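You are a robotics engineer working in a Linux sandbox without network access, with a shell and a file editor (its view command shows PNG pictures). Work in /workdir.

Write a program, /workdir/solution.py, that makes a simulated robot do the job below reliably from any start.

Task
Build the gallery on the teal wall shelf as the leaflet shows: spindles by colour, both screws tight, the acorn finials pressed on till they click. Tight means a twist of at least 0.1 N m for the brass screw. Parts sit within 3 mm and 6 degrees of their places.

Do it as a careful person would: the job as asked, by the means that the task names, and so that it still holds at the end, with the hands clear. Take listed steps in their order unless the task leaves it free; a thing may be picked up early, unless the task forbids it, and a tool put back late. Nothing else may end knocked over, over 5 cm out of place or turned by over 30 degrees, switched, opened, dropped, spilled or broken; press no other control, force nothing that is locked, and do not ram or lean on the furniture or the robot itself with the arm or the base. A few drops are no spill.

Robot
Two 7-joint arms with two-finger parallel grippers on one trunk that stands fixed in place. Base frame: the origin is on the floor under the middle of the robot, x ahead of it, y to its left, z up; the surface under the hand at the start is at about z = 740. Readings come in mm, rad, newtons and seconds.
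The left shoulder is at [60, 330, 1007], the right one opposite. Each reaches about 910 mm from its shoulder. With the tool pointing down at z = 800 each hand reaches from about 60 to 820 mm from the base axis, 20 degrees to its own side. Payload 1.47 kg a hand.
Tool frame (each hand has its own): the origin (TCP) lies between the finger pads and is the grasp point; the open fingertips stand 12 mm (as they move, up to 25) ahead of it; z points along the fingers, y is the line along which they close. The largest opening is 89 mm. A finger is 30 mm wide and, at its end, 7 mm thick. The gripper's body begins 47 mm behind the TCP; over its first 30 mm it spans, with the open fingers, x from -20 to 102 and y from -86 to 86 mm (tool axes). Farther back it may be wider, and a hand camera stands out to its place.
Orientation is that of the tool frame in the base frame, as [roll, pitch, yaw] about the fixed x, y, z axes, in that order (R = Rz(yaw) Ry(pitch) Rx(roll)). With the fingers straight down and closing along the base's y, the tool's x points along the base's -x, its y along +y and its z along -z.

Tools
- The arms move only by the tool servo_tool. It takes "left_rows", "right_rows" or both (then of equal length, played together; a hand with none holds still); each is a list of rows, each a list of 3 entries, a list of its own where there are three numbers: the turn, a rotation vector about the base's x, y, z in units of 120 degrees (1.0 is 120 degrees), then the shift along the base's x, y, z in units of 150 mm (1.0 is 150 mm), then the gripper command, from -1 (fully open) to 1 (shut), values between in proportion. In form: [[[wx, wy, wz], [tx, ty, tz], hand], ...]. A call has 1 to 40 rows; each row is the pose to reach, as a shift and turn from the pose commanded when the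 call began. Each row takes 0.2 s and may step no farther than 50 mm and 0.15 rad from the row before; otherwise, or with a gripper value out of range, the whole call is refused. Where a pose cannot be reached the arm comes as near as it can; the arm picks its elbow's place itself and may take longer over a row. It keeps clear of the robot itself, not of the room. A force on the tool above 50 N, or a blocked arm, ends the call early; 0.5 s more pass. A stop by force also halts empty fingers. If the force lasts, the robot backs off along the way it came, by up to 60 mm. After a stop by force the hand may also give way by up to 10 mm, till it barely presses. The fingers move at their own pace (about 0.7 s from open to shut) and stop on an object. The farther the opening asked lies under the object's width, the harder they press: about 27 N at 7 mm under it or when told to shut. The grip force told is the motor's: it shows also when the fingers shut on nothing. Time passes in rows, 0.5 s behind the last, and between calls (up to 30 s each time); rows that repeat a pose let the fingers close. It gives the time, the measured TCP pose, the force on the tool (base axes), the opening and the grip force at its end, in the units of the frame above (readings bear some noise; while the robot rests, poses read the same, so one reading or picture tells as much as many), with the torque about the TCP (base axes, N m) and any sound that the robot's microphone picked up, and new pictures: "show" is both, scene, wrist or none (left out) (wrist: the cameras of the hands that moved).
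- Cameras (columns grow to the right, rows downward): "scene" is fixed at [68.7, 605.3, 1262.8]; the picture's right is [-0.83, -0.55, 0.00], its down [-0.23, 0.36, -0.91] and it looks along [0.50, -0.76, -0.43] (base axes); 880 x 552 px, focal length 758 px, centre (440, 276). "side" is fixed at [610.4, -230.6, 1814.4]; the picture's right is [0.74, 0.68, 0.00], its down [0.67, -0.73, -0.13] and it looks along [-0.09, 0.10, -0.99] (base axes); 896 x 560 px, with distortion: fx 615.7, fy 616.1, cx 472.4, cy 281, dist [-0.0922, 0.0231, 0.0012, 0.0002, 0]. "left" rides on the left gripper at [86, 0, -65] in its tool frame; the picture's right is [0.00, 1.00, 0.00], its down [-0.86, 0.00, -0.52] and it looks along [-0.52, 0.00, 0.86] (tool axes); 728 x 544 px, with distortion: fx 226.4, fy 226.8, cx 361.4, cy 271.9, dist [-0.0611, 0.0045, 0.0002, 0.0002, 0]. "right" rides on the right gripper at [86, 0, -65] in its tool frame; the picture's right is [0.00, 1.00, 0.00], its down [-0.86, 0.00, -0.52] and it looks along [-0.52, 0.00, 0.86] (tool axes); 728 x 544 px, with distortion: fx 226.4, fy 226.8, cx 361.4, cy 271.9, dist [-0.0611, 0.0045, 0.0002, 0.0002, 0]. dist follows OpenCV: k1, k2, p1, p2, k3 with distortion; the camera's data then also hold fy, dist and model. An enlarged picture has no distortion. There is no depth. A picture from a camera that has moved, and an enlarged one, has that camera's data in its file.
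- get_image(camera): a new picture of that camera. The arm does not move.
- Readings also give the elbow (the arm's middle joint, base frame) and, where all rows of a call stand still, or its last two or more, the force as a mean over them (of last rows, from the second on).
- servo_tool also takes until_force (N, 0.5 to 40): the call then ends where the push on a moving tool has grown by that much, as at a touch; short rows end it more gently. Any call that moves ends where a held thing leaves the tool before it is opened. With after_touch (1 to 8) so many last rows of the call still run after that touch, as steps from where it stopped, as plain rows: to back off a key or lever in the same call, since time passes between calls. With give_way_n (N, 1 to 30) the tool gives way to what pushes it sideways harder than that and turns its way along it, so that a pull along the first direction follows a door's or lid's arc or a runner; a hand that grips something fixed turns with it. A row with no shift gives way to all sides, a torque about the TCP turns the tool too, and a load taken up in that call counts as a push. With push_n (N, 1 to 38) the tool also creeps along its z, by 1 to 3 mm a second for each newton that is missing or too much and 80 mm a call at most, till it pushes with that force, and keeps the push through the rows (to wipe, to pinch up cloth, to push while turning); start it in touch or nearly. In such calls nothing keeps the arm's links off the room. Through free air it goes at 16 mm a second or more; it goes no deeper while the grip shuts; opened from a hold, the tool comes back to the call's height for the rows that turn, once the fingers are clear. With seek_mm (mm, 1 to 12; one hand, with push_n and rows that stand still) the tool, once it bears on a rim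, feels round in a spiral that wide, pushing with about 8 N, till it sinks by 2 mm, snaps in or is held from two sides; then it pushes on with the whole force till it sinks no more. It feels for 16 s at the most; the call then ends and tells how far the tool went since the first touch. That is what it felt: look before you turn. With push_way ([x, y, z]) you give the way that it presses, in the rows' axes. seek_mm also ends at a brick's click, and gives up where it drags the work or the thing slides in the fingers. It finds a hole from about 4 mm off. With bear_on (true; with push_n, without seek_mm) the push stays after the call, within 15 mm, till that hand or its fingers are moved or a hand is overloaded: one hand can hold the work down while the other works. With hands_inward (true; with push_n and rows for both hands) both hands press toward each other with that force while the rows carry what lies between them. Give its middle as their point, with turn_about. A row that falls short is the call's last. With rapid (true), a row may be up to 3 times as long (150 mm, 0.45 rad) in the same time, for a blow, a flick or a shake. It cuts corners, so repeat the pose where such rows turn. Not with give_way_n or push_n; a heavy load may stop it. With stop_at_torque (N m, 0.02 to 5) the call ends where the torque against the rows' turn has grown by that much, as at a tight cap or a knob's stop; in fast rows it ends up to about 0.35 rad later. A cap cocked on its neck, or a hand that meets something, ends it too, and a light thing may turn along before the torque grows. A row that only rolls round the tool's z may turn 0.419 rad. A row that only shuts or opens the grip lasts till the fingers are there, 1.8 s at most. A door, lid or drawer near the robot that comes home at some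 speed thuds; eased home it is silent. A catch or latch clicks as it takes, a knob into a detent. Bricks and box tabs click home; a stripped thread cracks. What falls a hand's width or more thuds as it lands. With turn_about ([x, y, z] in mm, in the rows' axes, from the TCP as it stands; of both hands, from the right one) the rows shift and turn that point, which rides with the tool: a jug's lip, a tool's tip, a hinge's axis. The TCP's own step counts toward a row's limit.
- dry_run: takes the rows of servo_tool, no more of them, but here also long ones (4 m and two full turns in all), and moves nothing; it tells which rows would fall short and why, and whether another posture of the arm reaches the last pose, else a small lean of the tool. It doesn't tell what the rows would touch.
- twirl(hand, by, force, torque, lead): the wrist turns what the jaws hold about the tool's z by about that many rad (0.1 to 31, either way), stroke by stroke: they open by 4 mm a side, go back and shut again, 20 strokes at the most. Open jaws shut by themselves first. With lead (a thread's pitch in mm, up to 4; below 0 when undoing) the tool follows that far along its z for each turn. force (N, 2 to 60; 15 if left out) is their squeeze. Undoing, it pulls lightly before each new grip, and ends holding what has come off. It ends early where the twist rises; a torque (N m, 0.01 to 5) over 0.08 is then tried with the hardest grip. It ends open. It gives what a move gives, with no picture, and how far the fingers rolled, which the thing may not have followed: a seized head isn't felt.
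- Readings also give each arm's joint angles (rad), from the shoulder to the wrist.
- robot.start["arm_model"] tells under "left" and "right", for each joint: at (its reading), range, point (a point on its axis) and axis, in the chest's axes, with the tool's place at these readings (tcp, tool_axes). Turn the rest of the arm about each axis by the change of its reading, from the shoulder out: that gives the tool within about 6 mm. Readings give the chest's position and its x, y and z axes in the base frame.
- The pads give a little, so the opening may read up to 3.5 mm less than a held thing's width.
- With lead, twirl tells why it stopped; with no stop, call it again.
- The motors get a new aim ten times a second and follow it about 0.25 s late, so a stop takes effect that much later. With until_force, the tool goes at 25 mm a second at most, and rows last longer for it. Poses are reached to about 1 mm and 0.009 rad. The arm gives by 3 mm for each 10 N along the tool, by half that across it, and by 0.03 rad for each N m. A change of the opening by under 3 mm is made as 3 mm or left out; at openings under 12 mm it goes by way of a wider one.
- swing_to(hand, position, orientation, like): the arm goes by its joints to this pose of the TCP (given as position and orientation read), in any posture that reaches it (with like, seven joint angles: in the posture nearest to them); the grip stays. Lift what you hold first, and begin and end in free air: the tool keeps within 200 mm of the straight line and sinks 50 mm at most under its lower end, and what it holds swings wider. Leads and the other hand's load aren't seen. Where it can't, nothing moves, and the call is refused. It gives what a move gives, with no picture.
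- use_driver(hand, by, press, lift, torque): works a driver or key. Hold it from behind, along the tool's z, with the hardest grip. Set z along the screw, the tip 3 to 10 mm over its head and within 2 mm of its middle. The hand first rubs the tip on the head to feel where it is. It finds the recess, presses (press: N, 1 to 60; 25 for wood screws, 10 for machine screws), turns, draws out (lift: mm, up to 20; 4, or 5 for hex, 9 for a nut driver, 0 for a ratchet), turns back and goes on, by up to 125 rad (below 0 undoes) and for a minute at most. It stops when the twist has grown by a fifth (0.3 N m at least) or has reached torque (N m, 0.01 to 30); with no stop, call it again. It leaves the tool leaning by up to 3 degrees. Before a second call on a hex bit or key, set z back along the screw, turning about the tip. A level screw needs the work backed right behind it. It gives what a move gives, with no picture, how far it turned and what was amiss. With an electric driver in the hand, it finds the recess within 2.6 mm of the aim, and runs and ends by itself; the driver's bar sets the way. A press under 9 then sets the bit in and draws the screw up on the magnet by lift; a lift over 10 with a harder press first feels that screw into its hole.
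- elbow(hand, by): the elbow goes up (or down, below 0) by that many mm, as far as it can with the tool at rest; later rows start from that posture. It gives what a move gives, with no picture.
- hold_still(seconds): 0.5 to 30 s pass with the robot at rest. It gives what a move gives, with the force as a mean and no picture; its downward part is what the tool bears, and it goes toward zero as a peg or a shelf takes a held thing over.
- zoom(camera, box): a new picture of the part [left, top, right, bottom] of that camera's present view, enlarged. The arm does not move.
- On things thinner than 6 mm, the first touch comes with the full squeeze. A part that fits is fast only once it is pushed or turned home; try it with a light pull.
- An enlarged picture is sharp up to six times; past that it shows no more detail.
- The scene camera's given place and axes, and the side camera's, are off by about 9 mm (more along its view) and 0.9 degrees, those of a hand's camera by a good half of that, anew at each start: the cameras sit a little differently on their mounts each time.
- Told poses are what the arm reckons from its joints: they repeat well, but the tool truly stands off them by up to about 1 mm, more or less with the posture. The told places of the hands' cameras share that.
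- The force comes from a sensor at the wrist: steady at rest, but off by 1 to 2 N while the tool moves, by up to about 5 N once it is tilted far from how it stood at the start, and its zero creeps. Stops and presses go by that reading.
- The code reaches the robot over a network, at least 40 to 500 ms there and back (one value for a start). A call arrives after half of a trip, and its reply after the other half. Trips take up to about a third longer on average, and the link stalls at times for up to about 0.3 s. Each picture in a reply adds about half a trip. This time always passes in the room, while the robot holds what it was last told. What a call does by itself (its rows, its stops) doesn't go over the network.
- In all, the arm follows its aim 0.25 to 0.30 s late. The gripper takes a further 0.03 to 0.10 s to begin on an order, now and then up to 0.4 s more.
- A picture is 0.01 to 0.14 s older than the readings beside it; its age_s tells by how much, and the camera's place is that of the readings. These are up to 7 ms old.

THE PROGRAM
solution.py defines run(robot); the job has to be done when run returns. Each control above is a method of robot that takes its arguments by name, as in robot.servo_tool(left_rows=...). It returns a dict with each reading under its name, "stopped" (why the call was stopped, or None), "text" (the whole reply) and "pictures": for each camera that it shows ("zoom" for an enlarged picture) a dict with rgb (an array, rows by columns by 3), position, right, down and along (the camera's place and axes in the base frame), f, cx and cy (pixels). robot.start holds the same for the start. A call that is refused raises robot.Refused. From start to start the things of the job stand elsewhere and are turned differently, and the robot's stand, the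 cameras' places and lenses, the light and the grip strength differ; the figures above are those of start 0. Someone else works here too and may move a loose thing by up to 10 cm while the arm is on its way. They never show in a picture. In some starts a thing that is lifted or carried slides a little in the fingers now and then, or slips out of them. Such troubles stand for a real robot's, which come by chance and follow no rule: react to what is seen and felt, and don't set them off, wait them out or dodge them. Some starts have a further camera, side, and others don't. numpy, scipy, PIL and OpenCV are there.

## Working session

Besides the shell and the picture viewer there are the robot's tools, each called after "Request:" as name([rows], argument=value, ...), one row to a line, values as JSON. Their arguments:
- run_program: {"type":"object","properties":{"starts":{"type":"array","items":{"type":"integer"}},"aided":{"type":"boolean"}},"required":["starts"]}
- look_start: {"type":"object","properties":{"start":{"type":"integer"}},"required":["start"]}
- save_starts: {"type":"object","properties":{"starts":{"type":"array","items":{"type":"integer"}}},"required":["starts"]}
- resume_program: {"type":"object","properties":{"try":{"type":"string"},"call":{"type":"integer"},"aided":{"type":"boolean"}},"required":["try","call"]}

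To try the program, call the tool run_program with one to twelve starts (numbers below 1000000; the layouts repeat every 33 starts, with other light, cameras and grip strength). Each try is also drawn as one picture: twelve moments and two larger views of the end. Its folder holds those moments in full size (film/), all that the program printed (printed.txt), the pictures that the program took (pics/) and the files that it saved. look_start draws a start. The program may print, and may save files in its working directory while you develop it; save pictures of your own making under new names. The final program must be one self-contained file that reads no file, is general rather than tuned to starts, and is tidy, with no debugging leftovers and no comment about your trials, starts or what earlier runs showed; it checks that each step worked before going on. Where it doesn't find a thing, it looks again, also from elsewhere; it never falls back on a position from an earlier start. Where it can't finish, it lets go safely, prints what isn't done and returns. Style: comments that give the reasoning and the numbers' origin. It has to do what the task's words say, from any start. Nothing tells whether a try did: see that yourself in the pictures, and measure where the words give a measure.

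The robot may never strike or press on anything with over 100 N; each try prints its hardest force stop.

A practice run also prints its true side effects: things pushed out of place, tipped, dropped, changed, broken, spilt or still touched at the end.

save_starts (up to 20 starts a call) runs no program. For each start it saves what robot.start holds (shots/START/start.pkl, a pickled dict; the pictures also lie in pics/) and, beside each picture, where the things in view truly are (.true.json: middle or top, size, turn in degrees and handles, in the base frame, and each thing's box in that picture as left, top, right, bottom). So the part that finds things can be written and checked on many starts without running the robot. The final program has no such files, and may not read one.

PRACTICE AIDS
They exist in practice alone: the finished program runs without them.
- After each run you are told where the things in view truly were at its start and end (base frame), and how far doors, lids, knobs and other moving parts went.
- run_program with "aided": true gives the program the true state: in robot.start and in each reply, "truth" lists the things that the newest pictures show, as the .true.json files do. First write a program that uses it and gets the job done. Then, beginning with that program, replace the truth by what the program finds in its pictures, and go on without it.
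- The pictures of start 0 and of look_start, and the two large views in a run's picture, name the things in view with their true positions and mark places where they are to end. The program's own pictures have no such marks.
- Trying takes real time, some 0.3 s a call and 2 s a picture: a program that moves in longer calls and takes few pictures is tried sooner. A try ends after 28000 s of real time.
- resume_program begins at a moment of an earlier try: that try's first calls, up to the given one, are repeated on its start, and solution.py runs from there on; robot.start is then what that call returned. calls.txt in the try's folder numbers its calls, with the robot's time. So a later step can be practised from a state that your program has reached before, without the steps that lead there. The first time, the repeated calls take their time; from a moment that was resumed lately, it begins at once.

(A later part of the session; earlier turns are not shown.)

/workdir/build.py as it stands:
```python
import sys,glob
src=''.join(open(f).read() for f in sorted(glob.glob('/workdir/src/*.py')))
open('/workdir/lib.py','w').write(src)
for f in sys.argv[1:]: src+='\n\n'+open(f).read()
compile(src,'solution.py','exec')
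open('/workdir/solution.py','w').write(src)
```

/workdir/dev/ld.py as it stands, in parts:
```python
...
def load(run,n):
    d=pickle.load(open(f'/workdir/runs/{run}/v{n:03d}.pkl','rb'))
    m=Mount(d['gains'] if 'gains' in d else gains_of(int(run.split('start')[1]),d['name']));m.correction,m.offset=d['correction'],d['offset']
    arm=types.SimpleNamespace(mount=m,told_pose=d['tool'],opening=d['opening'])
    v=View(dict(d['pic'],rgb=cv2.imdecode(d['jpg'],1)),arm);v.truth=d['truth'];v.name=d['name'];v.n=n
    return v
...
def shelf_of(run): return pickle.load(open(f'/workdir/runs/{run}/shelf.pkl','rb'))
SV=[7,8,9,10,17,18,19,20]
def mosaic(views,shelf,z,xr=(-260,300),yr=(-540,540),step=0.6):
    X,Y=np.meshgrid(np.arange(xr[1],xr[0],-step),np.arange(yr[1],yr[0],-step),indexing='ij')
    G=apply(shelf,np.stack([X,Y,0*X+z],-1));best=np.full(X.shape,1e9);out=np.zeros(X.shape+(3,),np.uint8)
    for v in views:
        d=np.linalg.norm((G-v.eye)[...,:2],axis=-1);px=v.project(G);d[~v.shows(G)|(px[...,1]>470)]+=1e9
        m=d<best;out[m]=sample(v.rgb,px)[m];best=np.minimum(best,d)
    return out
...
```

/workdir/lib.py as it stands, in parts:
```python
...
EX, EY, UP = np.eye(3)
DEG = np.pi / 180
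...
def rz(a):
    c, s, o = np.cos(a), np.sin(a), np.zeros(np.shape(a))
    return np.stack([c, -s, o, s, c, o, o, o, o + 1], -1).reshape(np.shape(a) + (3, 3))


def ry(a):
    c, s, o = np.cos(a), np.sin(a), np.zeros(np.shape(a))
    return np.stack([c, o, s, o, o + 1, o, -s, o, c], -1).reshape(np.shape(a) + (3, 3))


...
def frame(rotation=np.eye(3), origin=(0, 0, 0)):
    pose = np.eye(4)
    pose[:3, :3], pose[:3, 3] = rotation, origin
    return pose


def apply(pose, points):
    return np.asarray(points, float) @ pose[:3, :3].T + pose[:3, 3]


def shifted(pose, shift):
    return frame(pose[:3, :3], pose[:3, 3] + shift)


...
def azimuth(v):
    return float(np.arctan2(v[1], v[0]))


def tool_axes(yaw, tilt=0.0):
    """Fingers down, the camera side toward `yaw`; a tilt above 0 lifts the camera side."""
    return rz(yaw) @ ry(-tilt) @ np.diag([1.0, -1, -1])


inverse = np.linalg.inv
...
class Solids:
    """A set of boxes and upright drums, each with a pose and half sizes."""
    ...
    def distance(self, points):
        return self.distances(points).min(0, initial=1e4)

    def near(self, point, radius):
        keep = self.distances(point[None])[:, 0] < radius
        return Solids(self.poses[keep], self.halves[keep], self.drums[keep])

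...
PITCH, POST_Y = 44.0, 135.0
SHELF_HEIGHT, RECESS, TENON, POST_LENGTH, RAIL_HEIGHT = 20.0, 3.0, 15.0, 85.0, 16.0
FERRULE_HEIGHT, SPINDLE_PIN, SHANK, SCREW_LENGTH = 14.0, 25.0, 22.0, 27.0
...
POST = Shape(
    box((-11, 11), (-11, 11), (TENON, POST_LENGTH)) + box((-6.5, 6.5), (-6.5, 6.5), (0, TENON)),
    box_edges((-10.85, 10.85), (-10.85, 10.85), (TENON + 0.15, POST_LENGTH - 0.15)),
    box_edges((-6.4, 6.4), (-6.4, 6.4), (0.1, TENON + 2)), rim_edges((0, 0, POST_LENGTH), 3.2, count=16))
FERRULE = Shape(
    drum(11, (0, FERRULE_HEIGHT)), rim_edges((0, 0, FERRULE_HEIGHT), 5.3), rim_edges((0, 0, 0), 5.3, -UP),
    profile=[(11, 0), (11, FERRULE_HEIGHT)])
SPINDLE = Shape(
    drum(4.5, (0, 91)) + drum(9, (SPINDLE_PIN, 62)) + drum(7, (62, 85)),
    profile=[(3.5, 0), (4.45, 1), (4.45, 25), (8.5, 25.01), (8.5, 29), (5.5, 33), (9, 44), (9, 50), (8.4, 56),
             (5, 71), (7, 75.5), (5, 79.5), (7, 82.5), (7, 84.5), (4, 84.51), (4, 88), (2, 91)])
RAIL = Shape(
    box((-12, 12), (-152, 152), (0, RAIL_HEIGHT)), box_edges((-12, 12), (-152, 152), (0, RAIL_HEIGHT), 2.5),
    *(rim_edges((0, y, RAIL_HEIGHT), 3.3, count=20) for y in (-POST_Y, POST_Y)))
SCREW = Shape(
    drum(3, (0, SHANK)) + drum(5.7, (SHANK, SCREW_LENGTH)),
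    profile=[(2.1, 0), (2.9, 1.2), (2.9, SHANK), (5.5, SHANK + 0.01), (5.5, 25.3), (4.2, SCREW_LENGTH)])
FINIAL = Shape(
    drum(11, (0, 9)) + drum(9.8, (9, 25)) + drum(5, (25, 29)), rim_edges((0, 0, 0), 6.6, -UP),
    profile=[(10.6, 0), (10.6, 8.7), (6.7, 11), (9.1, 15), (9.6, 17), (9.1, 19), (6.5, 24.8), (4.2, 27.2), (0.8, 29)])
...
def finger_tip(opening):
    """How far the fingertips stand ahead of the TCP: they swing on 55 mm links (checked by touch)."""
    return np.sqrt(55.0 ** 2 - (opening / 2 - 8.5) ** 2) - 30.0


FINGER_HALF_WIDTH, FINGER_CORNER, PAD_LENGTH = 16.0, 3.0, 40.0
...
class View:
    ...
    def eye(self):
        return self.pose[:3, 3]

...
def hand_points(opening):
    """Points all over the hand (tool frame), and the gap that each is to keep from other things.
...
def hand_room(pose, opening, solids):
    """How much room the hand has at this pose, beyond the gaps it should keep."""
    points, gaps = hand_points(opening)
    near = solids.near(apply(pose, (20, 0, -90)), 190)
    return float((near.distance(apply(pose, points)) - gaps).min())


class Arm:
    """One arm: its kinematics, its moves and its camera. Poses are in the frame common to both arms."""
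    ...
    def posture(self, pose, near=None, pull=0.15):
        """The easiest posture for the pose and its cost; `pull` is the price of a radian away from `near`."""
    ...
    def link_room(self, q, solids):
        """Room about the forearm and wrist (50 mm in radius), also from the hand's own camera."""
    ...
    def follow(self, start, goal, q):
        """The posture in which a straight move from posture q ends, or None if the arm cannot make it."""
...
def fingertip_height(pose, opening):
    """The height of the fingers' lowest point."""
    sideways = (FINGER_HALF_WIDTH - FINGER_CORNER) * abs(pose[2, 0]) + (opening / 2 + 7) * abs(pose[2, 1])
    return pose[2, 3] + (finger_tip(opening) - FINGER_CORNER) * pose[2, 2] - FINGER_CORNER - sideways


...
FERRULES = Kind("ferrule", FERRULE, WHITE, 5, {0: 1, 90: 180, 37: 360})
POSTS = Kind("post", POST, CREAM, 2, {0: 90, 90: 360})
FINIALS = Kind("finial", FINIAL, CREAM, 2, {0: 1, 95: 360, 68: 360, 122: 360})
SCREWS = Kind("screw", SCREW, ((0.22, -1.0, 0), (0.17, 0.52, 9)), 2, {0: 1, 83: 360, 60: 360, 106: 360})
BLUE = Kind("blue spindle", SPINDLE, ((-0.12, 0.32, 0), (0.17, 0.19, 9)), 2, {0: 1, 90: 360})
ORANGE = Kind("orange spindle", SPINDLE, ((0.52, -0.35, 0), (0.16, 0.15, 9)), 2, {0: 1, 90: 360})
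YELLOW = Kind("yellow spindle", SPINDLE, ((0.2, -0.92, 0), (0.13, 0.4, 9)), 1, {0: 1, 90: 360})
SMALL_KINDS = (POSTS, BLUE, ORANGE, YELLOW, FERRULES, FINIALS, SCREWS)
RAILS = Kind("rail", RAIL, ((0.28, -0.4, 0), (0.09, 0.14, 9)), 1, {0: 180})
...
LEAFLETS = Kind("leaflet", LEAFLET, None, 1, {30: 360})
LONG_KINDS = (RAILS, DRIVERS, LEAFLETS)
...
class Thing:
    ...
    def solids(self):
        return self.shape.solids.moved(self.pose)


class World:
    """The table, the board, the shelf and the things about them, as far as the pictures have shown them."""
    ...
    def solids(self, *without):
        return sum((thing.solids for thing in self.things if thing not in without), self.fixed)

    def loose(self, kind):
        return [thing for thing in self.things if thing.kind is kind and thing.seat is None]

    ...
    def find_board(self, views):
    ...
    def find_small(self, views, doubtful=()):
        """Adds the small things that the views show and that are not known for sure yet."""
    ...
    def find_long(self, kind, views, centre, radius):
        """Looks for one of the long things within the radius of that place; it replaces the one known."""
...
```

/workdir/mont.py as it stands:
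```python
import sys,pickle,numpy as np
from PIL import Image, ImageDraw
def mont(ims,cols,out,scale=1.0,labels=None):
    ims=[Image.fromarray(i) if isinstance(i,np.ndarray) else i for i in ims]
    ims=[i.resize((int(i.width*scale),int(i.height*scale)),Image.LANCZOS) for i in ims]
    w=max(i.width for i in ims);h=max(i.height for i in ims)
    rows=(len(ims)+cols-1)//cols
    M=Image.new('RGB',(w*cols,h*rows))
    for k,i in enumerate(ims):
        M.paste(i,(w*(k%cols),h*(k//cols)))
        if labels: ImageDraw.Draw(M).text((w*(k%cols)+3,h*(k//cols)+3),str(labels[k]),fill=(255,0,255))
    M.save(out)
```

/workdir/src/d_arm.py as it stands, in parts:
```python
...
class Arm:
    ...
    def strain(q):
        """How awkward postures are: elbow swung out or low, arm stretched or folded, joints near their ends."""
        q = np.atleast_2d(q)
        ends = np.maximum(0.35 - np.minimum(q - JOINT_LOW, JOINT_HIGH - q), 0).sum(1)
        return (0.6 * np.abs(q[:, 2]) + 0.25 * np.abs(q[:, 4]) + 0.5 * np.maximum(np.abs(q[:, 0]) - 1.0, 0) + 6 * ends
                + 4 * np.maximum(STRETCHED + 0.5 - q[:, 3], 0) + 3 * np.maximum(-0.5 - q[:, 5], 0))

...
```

```bash
cd /workdir && cat > src/g_plan.py <<'EOF'


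# ---------------------------------------------------------------------------------------------
# Choosing hand and grip
# ---------------------------------------------------------------------------------------------

class Hold:
    """Where the fingers take a part.

    `width` is what lies between the pads, `zone` the stretch of the part's axis that is so wide, and
    `lowest` how near to its foot the fingers may come and still clear what it is set into.
    `faces` lists in degrees the turns about the axis that give the same grip; a turned part has any.
    """

    def __init__(self, width, zone, lowest, faces=None):
        self.width, self.zone, self.lowest = width, zone, lowest
        self.faces = None if faces is None else np.array(faces) * DEG

    def spins(self, pose):
        if self.faces is not None:
            return self.faces
        return np.arctan2(pose[2, 1], pose[2, 0] + 1e-3) + np.arange(24) * 15 * DEG  # the first closes level

    @functools.lru_cache(None)
    def grips(self, lean):
        """Tool poses in the part's frame with the fingers at this lean to its axis, and their costs, cheapest first."""
        axes, tip = tool_axes(0, lean), finger_tip(self.width)
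        axis = np.linspace(*self.zone, 12)[:, None] * UP
        found = []
        for across, along in itertools.product(np.arange(-18, 18.1, 2), np.arange(-8, 24.1, 1)):
            pose = frame(axes, axis.mean(0) - axes @ (across, 0, tip - along))
            x, _, z = apply(inverse(pose), axis).T
            depth = np.minimum(FINGER_HALF_WIDTH - np.abs(x), np.minimum(tip - z, z - tip + PAD_LENGTH))
            if fingertip_height(pose, self.width) >= self.lowest and (depth > 2).mean() > 0.3 and depth.max() > 3:
                # The part should lie well inside the pads, but not so deep that the hand is in its way.
                cost = 3 * (1 - np.clip(depth / 5, 0, 1).mean()) + 0.015 * abs(across) + 0.01 * abs(along - 14)
                found.append((cost, pose))
        found.sort(key=lambda grip: grip[0])
        return np.array([cost for cost, _ in found]), np.array([pose for _, pose in found])


HOLDS = {
    POST: Hold(22, (58, 85), 50, faces=(0, 90, 180, 270)),
    FERRULE: Hold(22, (0, FERRULE_HEIGHT), RECESS + 1.7),
    SPINDLE: Hold(18, (44, 52), 34),
    RAIL: Hold(24, (0, RAIL_HEIGHT), 2, faces=(90, 270)),
    SCREW: Hold(11, (SHANK, 25.3), 11),
    FINIAL: Hold(21.2, (0, 8.7), 1.7)}
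LEANS = np.array([0, 15, 30, 45, 60, 75, 90, 105, -15, -30, -45]) * DEG
SLACK = 4.0  # a side, when the fingers let go


class Seat:
    """A part's place. `entry` is how far over its end position its foot meets the rim."""

    def __init__(self, kind, pose, entry):
        self.kind, self.pose, self.entry = kind, pose, entry
        self.thing = None


class Errand:
    """One part's way: the hand, the tool's poses and postures at both ends, and the opening to come with."""

    def __init__(self, arm, thing, seat, cost, pick, place):
        self.arm, self.thing, self.seat, self.cost = arm, thing, seat, cost
        self.pick, self.q_pick, self.opening = pick
        self.place, self.q_place = place


def widened(solids, margin):
    """Grown sideways only, since the fingers have to come close to what a thing rests on."""
    level = np.sqrt(1 - np.minimum(solids.poses[:, 2, :3] ** 2, 1))
    return Solids(solids.poses, solids.halves + margin * level, solids.drums)


def finger_outline(opening):
    """The rims of the finger plates' lower halves: enough to tell whether a grip touches the ground."""
    points, gaps = hand_points(opening)
    return points[(gaps == 0) & (points[:, 2] > finger_tip(opening) - 5)]


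def ways_to_pick(arm, thing, lean):
    """The part's frame turned for each grip that the arm reaches, with a cost, cheapest first."""
    hold, found = HOLDS[thing.shape], []
    flips = [np.eye(4)] + [frame(ry(np.pi), FERRULE_HEIGHT * UP)] * (thing.shape is FERRULE)
    for part in (thing.pose @ flip for flip in flips):
        for spin in hold.spins(part):
            base = part @ frame(rz(spin))
            pose = base @ hold.grips(lean)[1][0]
            # The fingers must close level and point down, and the camera must not be slung under them.
            if abs(pose[2, 1]) < 0.3 and pose[2, 2] < -0.3 and pose[2, 0] > -0.72:
                found.append((arm.posture(pose)[1] + 0.8 * (1 + pose[2, 2]) + 4 * abs(pose[2, 1]), base))
    return sorted((way for way in found if way[0] < np.inf), key=lambda way: way[0])


def ways_to_place(arm, seat, lean):
    hold = HOLDS[seat.kind.shape]
    bases = [seat.pose @ frame(rz(spin)) for spin in hold.spins(seat.pose)]
    # With the camera side tilted down, the seat is seen too flatly.
    found = [(arm.posture(base @ hold.grips(lean)[1][0])[1] + max(0.5 * lean, -2 * lean), base, seat) for base in bases]
    return [way for way in found if way[0] < np.inf]


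def reachable(arm, pose, solids):
    """A posture for the pose from which the hand can also go straight up, or None."""
    q, _ = arm.posture(pose)
    if q is not None and arm.link_room(q, solids) > 0 and arm.follow(pose, shifted(pose, 60 * UP), q) is not None:
        return q
    return None


def best_pick(arm, thing, lean, ways, solids):
    """The cheapest grip that has room: its cost, the grip in the part's frame, and pose, posture and opening."""
    hold, best = HOLDS[thing.shape], (np.inf, None, None)
    costs, grips = hold.grips(lean)
    for base_cost, base in ways:
        for crowding, gap, margin in ((0, 6, 5), (0.7, 4, 2.5), (2, 2.5, 1)):
            opening, around = hold.width + 2 * gap, widened(solids, margin)
            close, tips = around.near(thing.middle, 70), finger_outline(opening)
            within = np.flatnonzero(base_cost + crowding + costs < best[0])
            poses = base @ grips[within]
            points = tips @ poses[:, :3, :3].transpose(0, 2, 1) + poses[:, None, :3, 3]
            points = points[points[:, :, 2].min(1) > apply(thing.pose, thing.shape.low * (0, 0, 1))[2] - 30]
            for i, pose, corners in zip(within, poses, points):
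                if close.distance(corners).min() > 1.2:
                    if hand_room(pose, opening, around) > 0.8 and hand_room(pose, opening, thing.solids) > 0:
                        q = reachable(arm, pose, solids)
                        if q is not None:
                            best = base_cost + crowding + costs[i], grips[i], (pose, q, opening)
                    break
    return best


def best_place(arm, grip, ways, solids):
    best = np.inf, None, None
    for base_cost, base, seat in ways:
        pose = base @ grip
        for crowding, margin in ((0, 5), (0.7, 2)):
            if (base_cost + crowding < best[0]
                    and hand_room(pose, HOLDS[seat.kind.shape].width + 2 * SLACK, widened(solids, margin)) > 0.8):
                q = reachable(arm, pose, solids)
                if q is not None:
                    best = base_cost + crowding, seat, (pose, q)
    return best


def plan_errand(arms, thing, seats, solids):
    """The cheapest way to take the thing to one of the seats in one grip, or None."""
    options, best = [], None
    for arm, lean in itertools.product(arms, LEANS):
        costs, _ = HOLDS[thing.shape].grips(lean)
        picks = ways_to_pick(arm, thing, lean) if len(costs) else []
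        places = sorted((way for seat in seats if picks for way in ways_to_place(arm, seat, lean)), key=lambda way: way[0])
        if places:
            options.append((picks[0][0] + costs[0] + places[0][0], arm, lean, picks, places))
    for least, arm, lean, picks, places in sorted(options, key=lambda option: option[0]):
        if best is not None and least > best.cost:
            break
        pick_cost, grip, pick = best_pick(arm, thing, lean, picks, solids)
        if pick is not None:
            place_cost, seat, place = best_place(arm, grip, places, solids)
            if place is not None and (best is None or pick_cost + place_cost < best.cost):
                best = Errand(arm, thing, seat, pick_cost + place_cost, pick, place)
    return best


def leaflet_steps(shelf):
    """The seats in the leaflet's order; within one step the order is free."""
    row, ends = PITCH * np.arange(-2, 3), (-POST_Y, POST_Y)
    post_top = POST_LENGTH - TENON
    rail_top = post_top + RAIL_HEIGHT

    def seats(kinds, ys, z, entry):
        return [Seat(kind, shelf @ frame(origin=(0, y, z)), entry) for kind, y in zip(itertools.cycle(kinds), ys)]

    return [seats([POSTS], ends, -TENON, TENON),
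            seats([FERRULES], row, -RECESS, RECESS),
            seats([BLUE, ORANGE, YELLOW, ORANGE], row, FERRULE_HEIGHT - RECESS - SPINDLE_PIN, SPINDLE_PIN),
            seats([RAILS], [0], post_top, 7),
            seats([SCREWS], ends, post_top, RAIL_HEIGHT),
            seats([FINIALS], ends, rail_top, SCREW_LENGTH - SHANK)]
EOF
sed -i '/points = points\[points\[:, :, 2\].min(1)/d' src/g_plan.py
cat > dev/mkworld.py <<'EOF'
import sys,time
sys.path.insert(0,'/workdir/dev')
from ld import *
KINDS={k.name:k for k in SMALL_KINDS+LONG_KINDS}
def world_of(run):
    import os
    f=f'/workdir/runs/{run}/world.pkl'
    if not os.path.exists(f):
        vs=[load(run,n) for n in SV];S=shelf_of(run);w=World(S);w.find_board(vs)
        for k in LONG_KINDS: w.find_long(k,vs,*((apply(S,(330,0,0)),200) if k is LEAFLETS else (apply(S,(0,0,0)),400)))
        w.find_small(vs)
        pickle.dump((w.shelf,w.board,[(t.kind.name,t.pose,t.merit) for t in w.things]),open(f,'wb'))
    S,B,T=pickle.load(open(f,'rb'));w=World(S);w.board=B
    for n,p,m in T:
        t=Thing(KINDS[n],p);t.merit=m;w.things.append(t)
    return w
def arms_of(i):
    r=types.SimpleNamespace(start=pickle.load(open(f'/workdir/shots/{i}/start.pkl','rb')))
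    return [Arm(r,n) for n in('left','right')]
def yt(p): return 'yaw %4.0f tilt %4.0f'%(azimuth(np.cross(p[:3,1],-UP))/DEG,np.arctan2(p[2,0],-p[2,2])/DEG)
EOF
cat > dev/t_plan.py <<'EOF'
from mkworld import *
for i in sys.argv[1:]:
    w=world_of('009_start'+i);arms=arms_of(int(i));print('start',i,w.shelf[:3,3]);T=0;out=[]
    for step in leaflet_steps(w.shelf):
        for k in dict.fromkeys(s.kind for s in step):
            for t in w.loose(k):
                t0=time.time();e=plan_errand(arms,t,[s for s in step if s.kind is k and s.thing is None],w.solids(t));T+=time.time()-t0
                head=f'  {k.name:14s} {(t.middle-w.shelf[:3,3]).round()} tilt {np.arccos(t.pose[2,2])/DEG:3.0f}'
                if e is None:
                    print(head,'NO PLAN');s=[s for s in step if s.kind is k and s.thing is None][0]
                else:
                    s=e.seat
                    if len(sys.argv)==2 or e.cost>4.5: print(head,e.arm.name[0],'%.1f'%e.cost,yt(e.pick),'open',e.opening,'->',(s.pose[1,3]-w.shelf[1,3]).round(),yt(e.place),e.q_pick,e.q_place)
                s.thing=t;t.seat=s;t.pose=s.pose
    print('  time %.0f'%T)
EOF
python3 build.py; cd dev; python3 t_plan.py 0
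```

```text
start 0 [ 555.98 -129.07  769.06]
  post           [-19. 383.  22.] tilt   0 l 0.1 yaw -143 tilt   -0 open 34 -> 135.0 yaw    0 tilt    0 [ 0.15  0.24  0.01  2.17 -0.01  0.72 -2.34] [ 0.57  0.55  0.01  1.68 -0.01  0.91  0.59]
  post           [131. 205.  22.] tilt   0 r 0.3 yaw  -11 tilt   15 open 34 -> -135.0 yaw    0 tilt   15 [ 0.66  1.04 -0.07  0.92 -0.16  1.01  0.9 ] [ 0.08  0.17  0.05  2.35 -0.12  0.36  0.23]
  ferrule        [-100. -311.  -13.] tilt   0 r 1.7 yaw -126 tilt   -0 open 34 -> 44.0 yaw   45 tilt    0 [-0.27  0.17  0.    2.47  0.    0.51  1.92] [ 0.46  0.5  -0.    1.89  0.    0.75 -0.33]
  ferrule        [-178. -337.  -13.] tilt   0 r 1.8 yaw   43 tilt   -0 open 34 -> -88.0 yaw  105 tilt    0 [-0.55 -0.    0.14  2.7   0.    0.45 -1.15] [ 0.23  0.38 -0.    2.08  0.    0.68 -1.62]
  ferrule        [-197.  -97.  -17.] tilt  30 l 2.2 yaw -179 tilt  -30 open 34 -> 0.0 yaw  105 tilt    0 [ 1.23  0.7  -0.01  1.71 -0.79  0.71 -1.31] [ 0.74  0.91  0.01  1.17 -0.01  1.05  2.59]
  ferrule        [ -46. -276.  -13.] tilt   0 r 1.7 yaw -143 tilt   -0 open 34 -> -44.0 yaw   45 tilt    0 [-0.17  0.28  0.    2.29 -0.    0.56  2.34] [ 0.31  0.41 -0.    2.03  0.    0.7  -0.49]
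  ferrule        [-208.    5.  -22.] tilt   0 r 1.8 yaw  172 tilt    0 open 34 -> 88.0 yaw  -75 tilt    0 [ 0.8   0.04 -0.16  2.68  0.02  0.42 -2.39] [ 0.51  0.55  0.    1.8  -0.    0.79  1.82]
  blue spindle   [-93. 294.  25.] tilt   0 r 0.0 yaw   41 tilt    0 open 30 -> -88.0 yaw  105 tilt    0 [ 0.89  0.74 -0.    1.44  0.    0.96  0.18] [ 0.23  0.34 -0.    2.07  0.    0.73 -1.62]
  blue spindle   [-23. 269.  25.] tilt   0 r 0.0 yaw  -36 tilt    0 open 30 -> 88.0 yaw  105 tilt    0 [ 0.78  0.85  0.    1.24 -0.    1.04  1.41] [ 0.52  0.53  0.01  1.78 -0.    0.83 -1.31]
  orange spindle [-23. 324.  25.] tilt   0 l 0.0 yaw  -88 tilt    0 open 30 -> 44.0 yaw  105 tilt    0 [ 0.28  0.31 -0.    2.15  0.    0.69 -1.26] [ 0.69  0.77  0.01  1.38 -0.01  1.    2.54]
  orange spindle [-93. 239.  25.] tilt   0 r 0.0 yaw  -89 tilt    0 open 30 -> -44.0 yaw   45 tilt    0 [ 0.83  0.6   0.    1.67 -0.    0.87  2.39] [ 0.31  0.37 -0.01  2.02  0.    0.74 -0.49]
  yellow spindle [-94. 348.  25.] tilt   0 r 0.0 yaw  -18 tilt    0 open 30 -> 0.0 yaw  135 tilt    0 [ 0.94  0.92  0.    1.13 -0.    1.09  1.26] [ 0.38  0.41  0.    1.96 -0.    0.77 -1.98]
  rail           [-118.  -55.  -13.] tilt   0 l 1.0 yaw -102 tilt    0 open 36 -> 0.0 yaw   90 tilt    0 [ 0.94  0.8  -0.    1.44  0.01  0.9  -0.85] [ 0.73  0.84  0.03  1.1  -0.02  1.2   2.34]
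  screw          [ -42. -320.  -16.] tilt  83 r 2.4 yaw  177 tilt    7 open 23 -> -135.0 yaw  120 tilt   90 [ 0.41  0.43 -0.67  2.18  0.35  0.77  2.69] [-0.31  1.21 -0.02  0.97  1.01  2.24 -2.39]
  screw          [  51. -212.  -16.] tilt  83 NO PLAN
  finial         [  29. -389.  -10.] tilt  95 r 3.0 yaw  -72 tilt   -5 open 33.2 -> -135.0 yaw  120 tilt   90 [-0.35  0.59 -0.03  1.79  0.12  0.82  0.8 ] [-0.32  1.19  0.03  1.    0.98  2.21 -2.39]
  finial         [ -26. -424.  -19.] tilt  95 r 3.9 yaw   91 tilt   -5 open 29.2 -> 135.0 yaw  -60 tilt   90 [-0.43  0.45  0.02  2.08 -0.16  0.58 -1.87] [ 1.11  1.23 -0.15  0.96 -1.14  1.92  2.23]
  time 8
```

```bash
cd /workdir && sed -i 's/+ 4 \* np.maximum(STRETCHED + 0.5 - q\[:, 3\], 0) + 3/+ 4 * np.maximum(STRETCHED + 0.5 - q[:, 3], 0) + 0.5 * np.maximum(1.9 - q[:, 3], 0)\n                + 3/' src/d_arm.py && python3 build.py && cd dev && (python3 t_plan.py 0 1 2 7 8 9 > /tmp/a.txt & python3 t_plan.py 10 11 12 14 15 18 > /tmp/b.txt; wait); cat /tmp/a.txt /tmp/b.txt
```

```text
start 0 [ 555.98 -129.07  769.06]
  screw          [  51. -212.  -16.] tilt  83 NO PLAN
  time 8
start 1 [707.41  24.02 769.7 ]
  ferrule        [140. -84. -13.] tilt   0 NO PLAN
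  finial         [  74. -292.  -10.] tilt  95 NO PLAN
  time 5
start 2 [658.36  24.22 769.24]
  screw          [ -27. -181.  -16.] tilt  83 NO PLAN
  screw          [ -67. -132.  -16.] tilt  83 l 4.7 yaw -175 tilt    7 open 16.0 -> 135.0 yaw   30 tilt   90 [ 0.65  1.05  0.05  0.98  0.05  1.21 -2.39] [ 0.7   0.65 -0.03  2.01 -1.9   1.38  2.69]
  finial         [  51. -286.  -10.] tilt  95 NO PLAN
  time 7
start 7 [ 658.24 -126.4   769.48]
  screw          [  63. -296.  -16.] tilt  83 NO PLAN
  time 6
start 8 [607.5   20.21 768.86]
  ferrule        [-202. -249.  -18.] tilt  90 NO PLAN
  screw          [ -41. -176.  -16.] tilt  83 NO PLAN
  finial         [   5. -418.  -19.] tilt  95 NO PLAN
  time 6
start 9 [608.11  70.5  769.93]
  screw          [ 157. -232.  -25.] tilt  83 NO PLAN
  time 5
start 10 [658.32 -79.7  770.56]
  screw          [ -66. -172.  -16.] tilt  83 NO PLAN
  finial         [   2. -306.  -10.] tilt  95 NO PLAN
  finial         [  53. -235.  -10.] tilt  95 NO PLAN
  time 7
start 11 [ 608.87 -129.71  768.97]
  screw          [  56. -254.  -16.] tilt  83 NO PLAN
  time 7
start 12 [658.88 -29.19 769.36]
  ferrule        [156. -32. -22.] tilt   0 NO PLAN
  screw          [  13. -270.   -7.] tilt   0 NO PLAN
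  finial         [  71. -331.  -10.] tilt  95 NO PLAN
  time 6
start 14 [609.96 -78.07 769.36]
  finial         [  18. -405.  -14.] tilt  65 r 5.1 yaw  132 tilt   25 open 33.2 -> 135.0 yaw    0 tilt   90 [-0.78  0.98  0.56  1.29 -0.06  1.27 -2.69] [ 0.77  0.67  0.15  1.98 -2.23  1.33  2.69]
  time 6
start 15 [606.54 -26.36 768.65]
  post           [190. 239. -18.] tilt  90 NO PLAN
  screw          [  47. -276.  -16.] tilt  83 NO PLAN
  time 6
start 18 [ 705.96 -128.79  768.99]
  screw          [  46. -290.  -16.] tilt  83 NO PLAN
  finial         [ -12. -435.  -19.] tilt  95 r 5.9 yaw   21 tilt   -5 open 26.2 -> 135.0 yaw  -15 tilt   90 [-0.3   1.05 -0.06  1.   -0.    1.16 -0.69] [ 0.69  0.85  0.1   1.64 -2.07  1.29  2.54]
  time 6
```

```bash
cd /workdir/dev && cat > t_why.py <<'EOF'
from mkworld import *
from mont import mont
cases=[(0,'screw',(51,-212)),(1,'finial',(74,-292)),(2,'screw',(-27,-181)),(2,'finial',(51,-286)),(7,'screw',(63,-296)),(8,'screw',(-41,-176)),(8,'finial',(5,-418)),(9,'screw',(157,-232)),(10,'screw',(-66,-172)),(10,'finial',(2,-306)),(10,'finial',(53,-235)),(11,'screw',(56,-254)),(12,'finial',(71,-331)),(15,'screw',(47,-276)),(18,'screw',(46,-290)),(8,'ferrule',(-202,-249)),(15,'post',(190,239)),(12,'ferrule',(156,-32))]
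ims=[]
for i,k,p in cases:
    run=f'009_start{i}';w=world_of(run);vs=[load(run,n) for n in SV]
    im=mosaic(vs,w.shelf,-14,(p[0]-75,p[0]+75),(p[1]-75,p[1]+75),0.5);ims.append(im)
mont(ims,6,'/workdir/pics/m.png',1,[f'{c[0]} {c[1]}' for c in cases])
EOF
python3 t_why.py
```

```text
(no output)
```

View /workdir/pics/m.png

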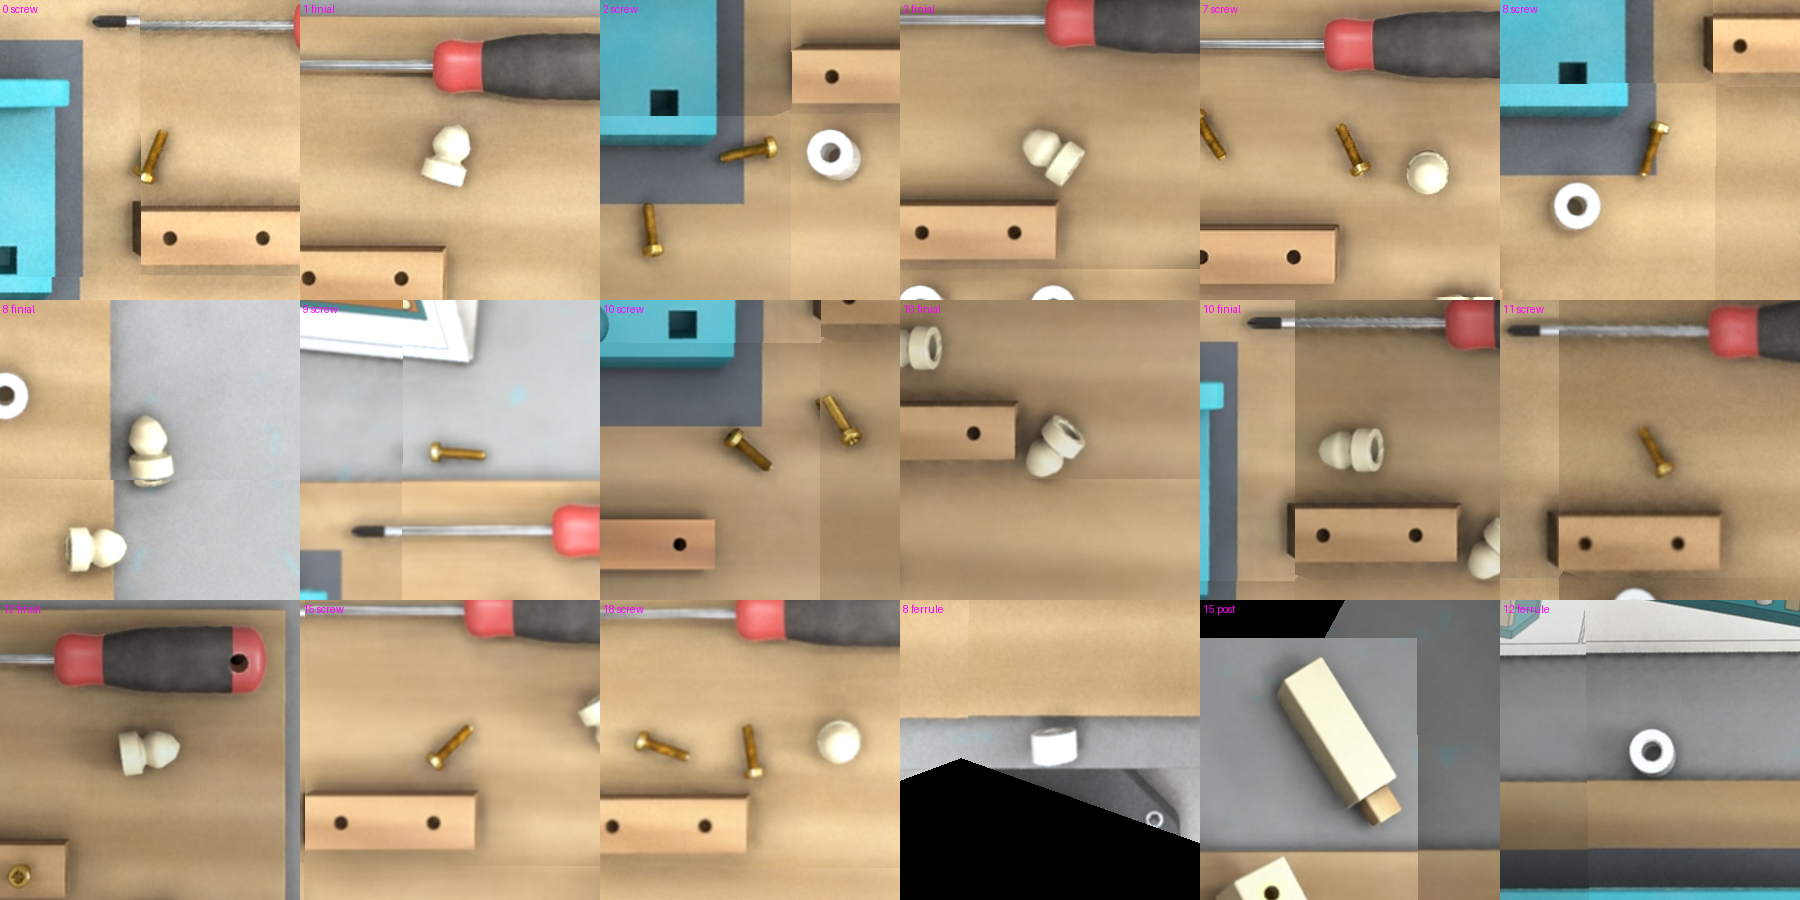

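```bash
cd /workdir/dev && cat > t_why2.py <<'EOF'
from mkworld import *
cases=[(0,'screw',(51,-212)),(1,'finial',(74,-292)),(2,'screw',(-27,-181)),(7,'screw',(63,-296)),(9,'screw',(157,-232)),(10,'screw',(-66,-172)),(10,'finial',(53,-235)),(12,'finial',(71,-331)),(12,'screw',(13,-270)),(15,'post',(190,239)),(12,'ferrule',(156,-32))]
for i,k,p in cases:
    w=world_of(f'009_start{i}');arms=arms_of(i)
    t=min(w.loose(KINDS[k]),key=lambda t:np.linalg.norm((t.middle-w.shelf[:3,3])[:2]-p));print(i,k,t.middle)
    seats=[s for st in leaflet_steps(w.shelf) for s in st if s.kind is t.kind];S=w.solids(t)
    for arm in arms:
      for lean in LEANS:
        c,g=HOLDS[t.shape].grips(lean)
        if not len(c): continue
        ways=ways_to_pick(arm,t,lean)
        if ways:
            pc,grip,pick=best_pick(arm,t,lean,ways,S)
            pl=sorted((x for s in seats for x in ways_to_place(arm,s,lean)),key=lambda x:x[0])
            print('   ',arm.name[0],round(lean/DEG),len(g),len(ways),'%.1f'%pc,len(pl),'%.1f'%best_place(arm,grip,pl,S)[0] if pick else '',end=' |')
    print()
EOF
python3 t_why2.py
```

```text
0 screw [ 607.32 -341.06  753.37]
    l 45 72 1 inf 25  |    l -15 104 3 inf 28  |    l -30 70 2 inf 28  |    l -45 72 1 inf 25  |    r 45 72 3 inf 40  |    r 60 79 3 inf 35  |    r 75 101 3 inf 32  |    r 90 126 3 inf 30  |    r 105 162 3 inf 29  |    r -15 104 3 inf 48  |    r -30 70 3 inf 43  |    r -45 72 3 inf 40  |
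1 finial [ 781.47 -267.99  759.68]
    r 105 47 3 1.7 18 1.6 |
2 screw [ 631.4  -157.22  753.56]
    l 90 126 1 inf 23  |    l 105 162 2 inf 23  |    r 45 72 3 inf 23  |    r 60 79 3 inf 24  |    r 75 101 3 inf 22  |    r 90 126 3 inf 21  |    r 105 162 3 inf 20  |    r -15 104 3 inf 28  |    r -30 70 3 inf 24  |    r -45 72 3 inf 23  |
7 screw [ 721.49 -422.61  753.8 ]
    r 45 72 3 inf 29  |    r 60 79 3 inf 26  |    r 75 101 3 inf 25  |    r 90 126 3 inf 25  |    r 105 162 1 inf 24  |    r -15 104 3 inf 39  |    r -30 70 3 inf 31  |    r -45 72 3 inf 29  |
9 screw [ 764.63 -161.08  745.25]
    r 60 79 1 inf 24  |    r 75 101 1 inf 23  |    r 90 126 2 inf 22  |    r 105 162 2 inf 22  |
10 screw [ 592.36 -251.42  754.88]
    l 75 101 1 inf 20  |    r 45 72 3 inf 27  |    r 60 79 3 inf 26  |    r 75 101 3 inf 25  |    r 90 126 3 1.6 24 1.3 |    r 105 162 3 1.7 23 1.5 |    r -30 70 1 inf 30  |    r -45 72 3 inf 27  |
10 finial [ 711.7  -314.77  760.54]
    r 60 3 2 inf 25  |    r 75 4 2 inf 25  |    r 90 21 3 inf 24  |    r 105 47 3 inf 23  |    r -30 5 2 inf 30  |    r -45 4 2 inf 27  |
12 finial [ 730.3  -360.21  759.35]
    r 60 3 2 inf 24  |    r 75 4 2 inf 23  |    r 90 21 2 inf 23  |    r 105 47 2 3.6 23 1.7 |    r -45 4 1 inf 25  |
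12 screw [ 671.88 -299.36  762.86]
    l 45 72 1 inf 23  |    l 60 79 4 2.1 23 0.8 |    l -45 72 1 inf 23  |    r 0 143 24 0.2 24 0.2 |    r 15 104 24 0.3 33 0.2 |    r 30 70 18 0.5 27 0.3 |    r 45 72 16 0.6 25 0.4 |    r 60 79 14 1.1 25 0.7 |    r -15 104 24 0.3 33 0.6 |    r -30 70 18 0.5 27 1.2 |    r -45 72 16 0.8 25 1.8 |
15 post [796.1  212.79 750.48]
    l 105 308 1 1.9 4 inf |
12 ferrule [814.78 -61.51 747.36]
    l 45 12 5 inf 60  |    l 60 9 6 inf 57  |    l -45 12 5 inf 60  |    r 30 6 6 inf 73  |    r 45 12 8 inf 66  |    r 60 9 8 inf 61  |    r -30 6 6 inf 73  |    r -45 12 8 inf 66  |
```

```bash
cd /workdir && python3 - <<'EOF'
s=open('src/g_plan.py').read()
s=s.replace("SCREW: Hold(11, (SHANK, 25.3), 11)","SCREW: Hold(11, (SHANK, 25.3), RAIL_HEIGHT + 1.7)")
a=s.index('        for across, along in itertools.product');b=s.index('HOLDS = {')
s=s[:a]+'''        for across, along in itertools.product(np.arange(-18, 18.1, 1.5), np.arange(-8, 24.1, 0.75)):
            pose = frame(axes, axis.mean(0) - axes @ (across, 0, tip - along))
            x, _, z = ((axis - pose[:3, 3]) @ axes).T
            depth = np.minimum(FINGER_HALF_WIDTH - np.abs(x), np.minimum(tip - z, z - tip + PAD_LENGTH))
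            if fingertip_height(pose, self.width) >= self.lowest and (depth > 2).mean() > 0.2 and depth.max() > 2.5:
                # The part should lie well inside the pads, but not so deep that the hand is in its way.
                cost = 3 * (1 - np.clip(depth / 5, 0, 1).mean()) + 0.015 * abs(across) + 0.01 * abs(along - 14)
                found.append((cost, pose))
        found.sort(key=lambda grip: grip[0])
        return np.array([cost for cost, _ in found]), np.array([pose for _, pose in found])


'''+s[b:]
a=s.index('def finger_outline');b=s.index('def ways_to_pick')
s=s[:a]+s[b:]
a=s.index('def best_pick');b=s.index('def best_place')
s=s[:a]+'''def first_clear(poses, opening, solids):
    """The index of the first pose at which the hand has room, or None."""
    points, gaps = hand_points(opening)
    solids, left = solids.near(apply(poses[0], (20, 0, -90)), 220), np.arange(len(poses))
    while len(left):
        room = solids.distance(apply(poses[left[0]], points)) - gaps
        worst = room.argmin()
        if room[worst] > 0.8:
            return left[0]
        # The same point of the hand rules out most of the other poses at little cost.
        left = left[solids.distance(poses[left, :3, :3] @ points[worst] + poses[left, :3, 3]) - gaps[worst] > 0.81]
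    return None


def best_pick(arm, thing, lean, ways, solids):
    """The cheapest grip that has room: its cost, the grip in the part's frame, and pose, posture and opening."""
    hold, best = HOLDS[thing.shape], (np.inf, None, None)
    costs, grips = hold.grips(lean)
    for crowding, gap, margin in ((0, 6, 5), (0.7, 4, 2.5), (2, 2.5, 1)):
        opening, around = hold.width + 2 * gap, widened(solids, margin) + thing.solids
        for base_cost, base in ways:
            within = base_cost + crowding + costs < best[0]
            i = first_clear(base @ grips[within], opening, around) if within.any() else None
            q = None if i is None else reachable(arm, base @ grips[i], solids)
            if q is not None:
                best = base_cost + crowding + costs[i], grips[i], (base @ grips[i], q, opening)
    return best


'''+s[b:]
s=s.replace("    for arm, lean in itertools.product(arms, LEANS):","    upright = np.round(np.arccos(np.clip(thing.pose[2, 2], -1, 1)) / DEG) * DEG  # the lean of fingers that point straight down\n    for arm, lean in itertools.product(arms, {*LEANS, upright}):")
open('src/g_plan.py','w').write(s)
EOF
python3 build.py && cd dev && (python3 t_plan.py 0 1 2 7 8 9 > /tmp/a.txt & python3 t_plan.py 10 11 12 14 15 18 > /tmp/b.txt; wait); cat /tmp/a.txt /tmp/b.txt
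```

```text
start 0 [ 555.98 -129.07  769.06]
  screw          [  51. -212.  -16.] tilt  83 NO PLAN
  time 8
start 1 [707.41  24.02 769.7 ]
  ferrule        [140. -84. -13.] tilt   0 NO PLAN
  finial         [  74. -292.  -10.] tilt  95 NO PLAN
  time 6
start 2 [658.36  24.22 769.24]
  screw          [ -27. -181.  -16.] tilt  83 NO PLAN
  finial         [  51. -286.  -10.] tilt  95 r 7.9 yaw   55 tilt   -0 open 26.2 -> 135.0 yaw    0 tilt   95 [ 0.04  1.12  0.01  0.82  0.15  1.41 -0.95] [ 0.89  0.99  0.08  1.46 -2.18  1.29  2.54]
  time 6
start 7 [ 658.24 -126.4   769.48]
  screw          [  63. -296.  -16.] tilt  83 NO PLAN
  time 5
start 8 [607.5   20.21 768.86]
  ferrule        [-202. -249.  -18.] tilt  90 NO PLAN
  screw          [ -41. -176.  -16.] tilt  83 NO PLAN
  finial         [   5. -418.  -19.] tilt  95 NO PLAN
  time 6
start 9 [608.11  70.5  769.93]
  screw          [ 157. -232.  -25.] tilt  83 NO PLAN
  time 6
start 10 [658.32 -79.7  770.56]
  screw          [ -66. -172.  -16.] tilt  83 NO PLAN
  finial         [   2. -306.  -10.] tilt  95 NO PLAN
  finial         [  53. -235.  -10.] tilt  95 NO PLAN
  time 8
start 11 [ 608.87 -129.71  768.97]
  screw          [  56. -254.  -16.] tilt  83 NO PLAN
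  time 7
start 12 [658.88 -29.19 769.36]
  ferrule        [156. -32. -22.] tilt   0 NO PLAN
  finial         [  71. -331.  -10.] tilt  95 r 7.3 yaw  -83 tilt   -0 open 26.2 -> -135.0 yaw   60 tilt   95 [-0.06  0.73  0.    1.63  0.1   0.52  1.31] [ 0.11  0.71 -0.26  2.03  2.07  1.62 -2.69]
  time 5
start 14 [609.96 -78.07 769.36]
  time 6
start 15 [606.54 -26.36 768.65]
  post           [190. 239. -18.] tilt  90 NO PLAN
  screw          [  47. -276.  -16.] tilt  83 NO PLAN
  time 6
start 18 [ 705.96 -128.79  768.99]
  screw          [  46. -290.  -16.] tilt  83 NO PLAN
  time 6
```

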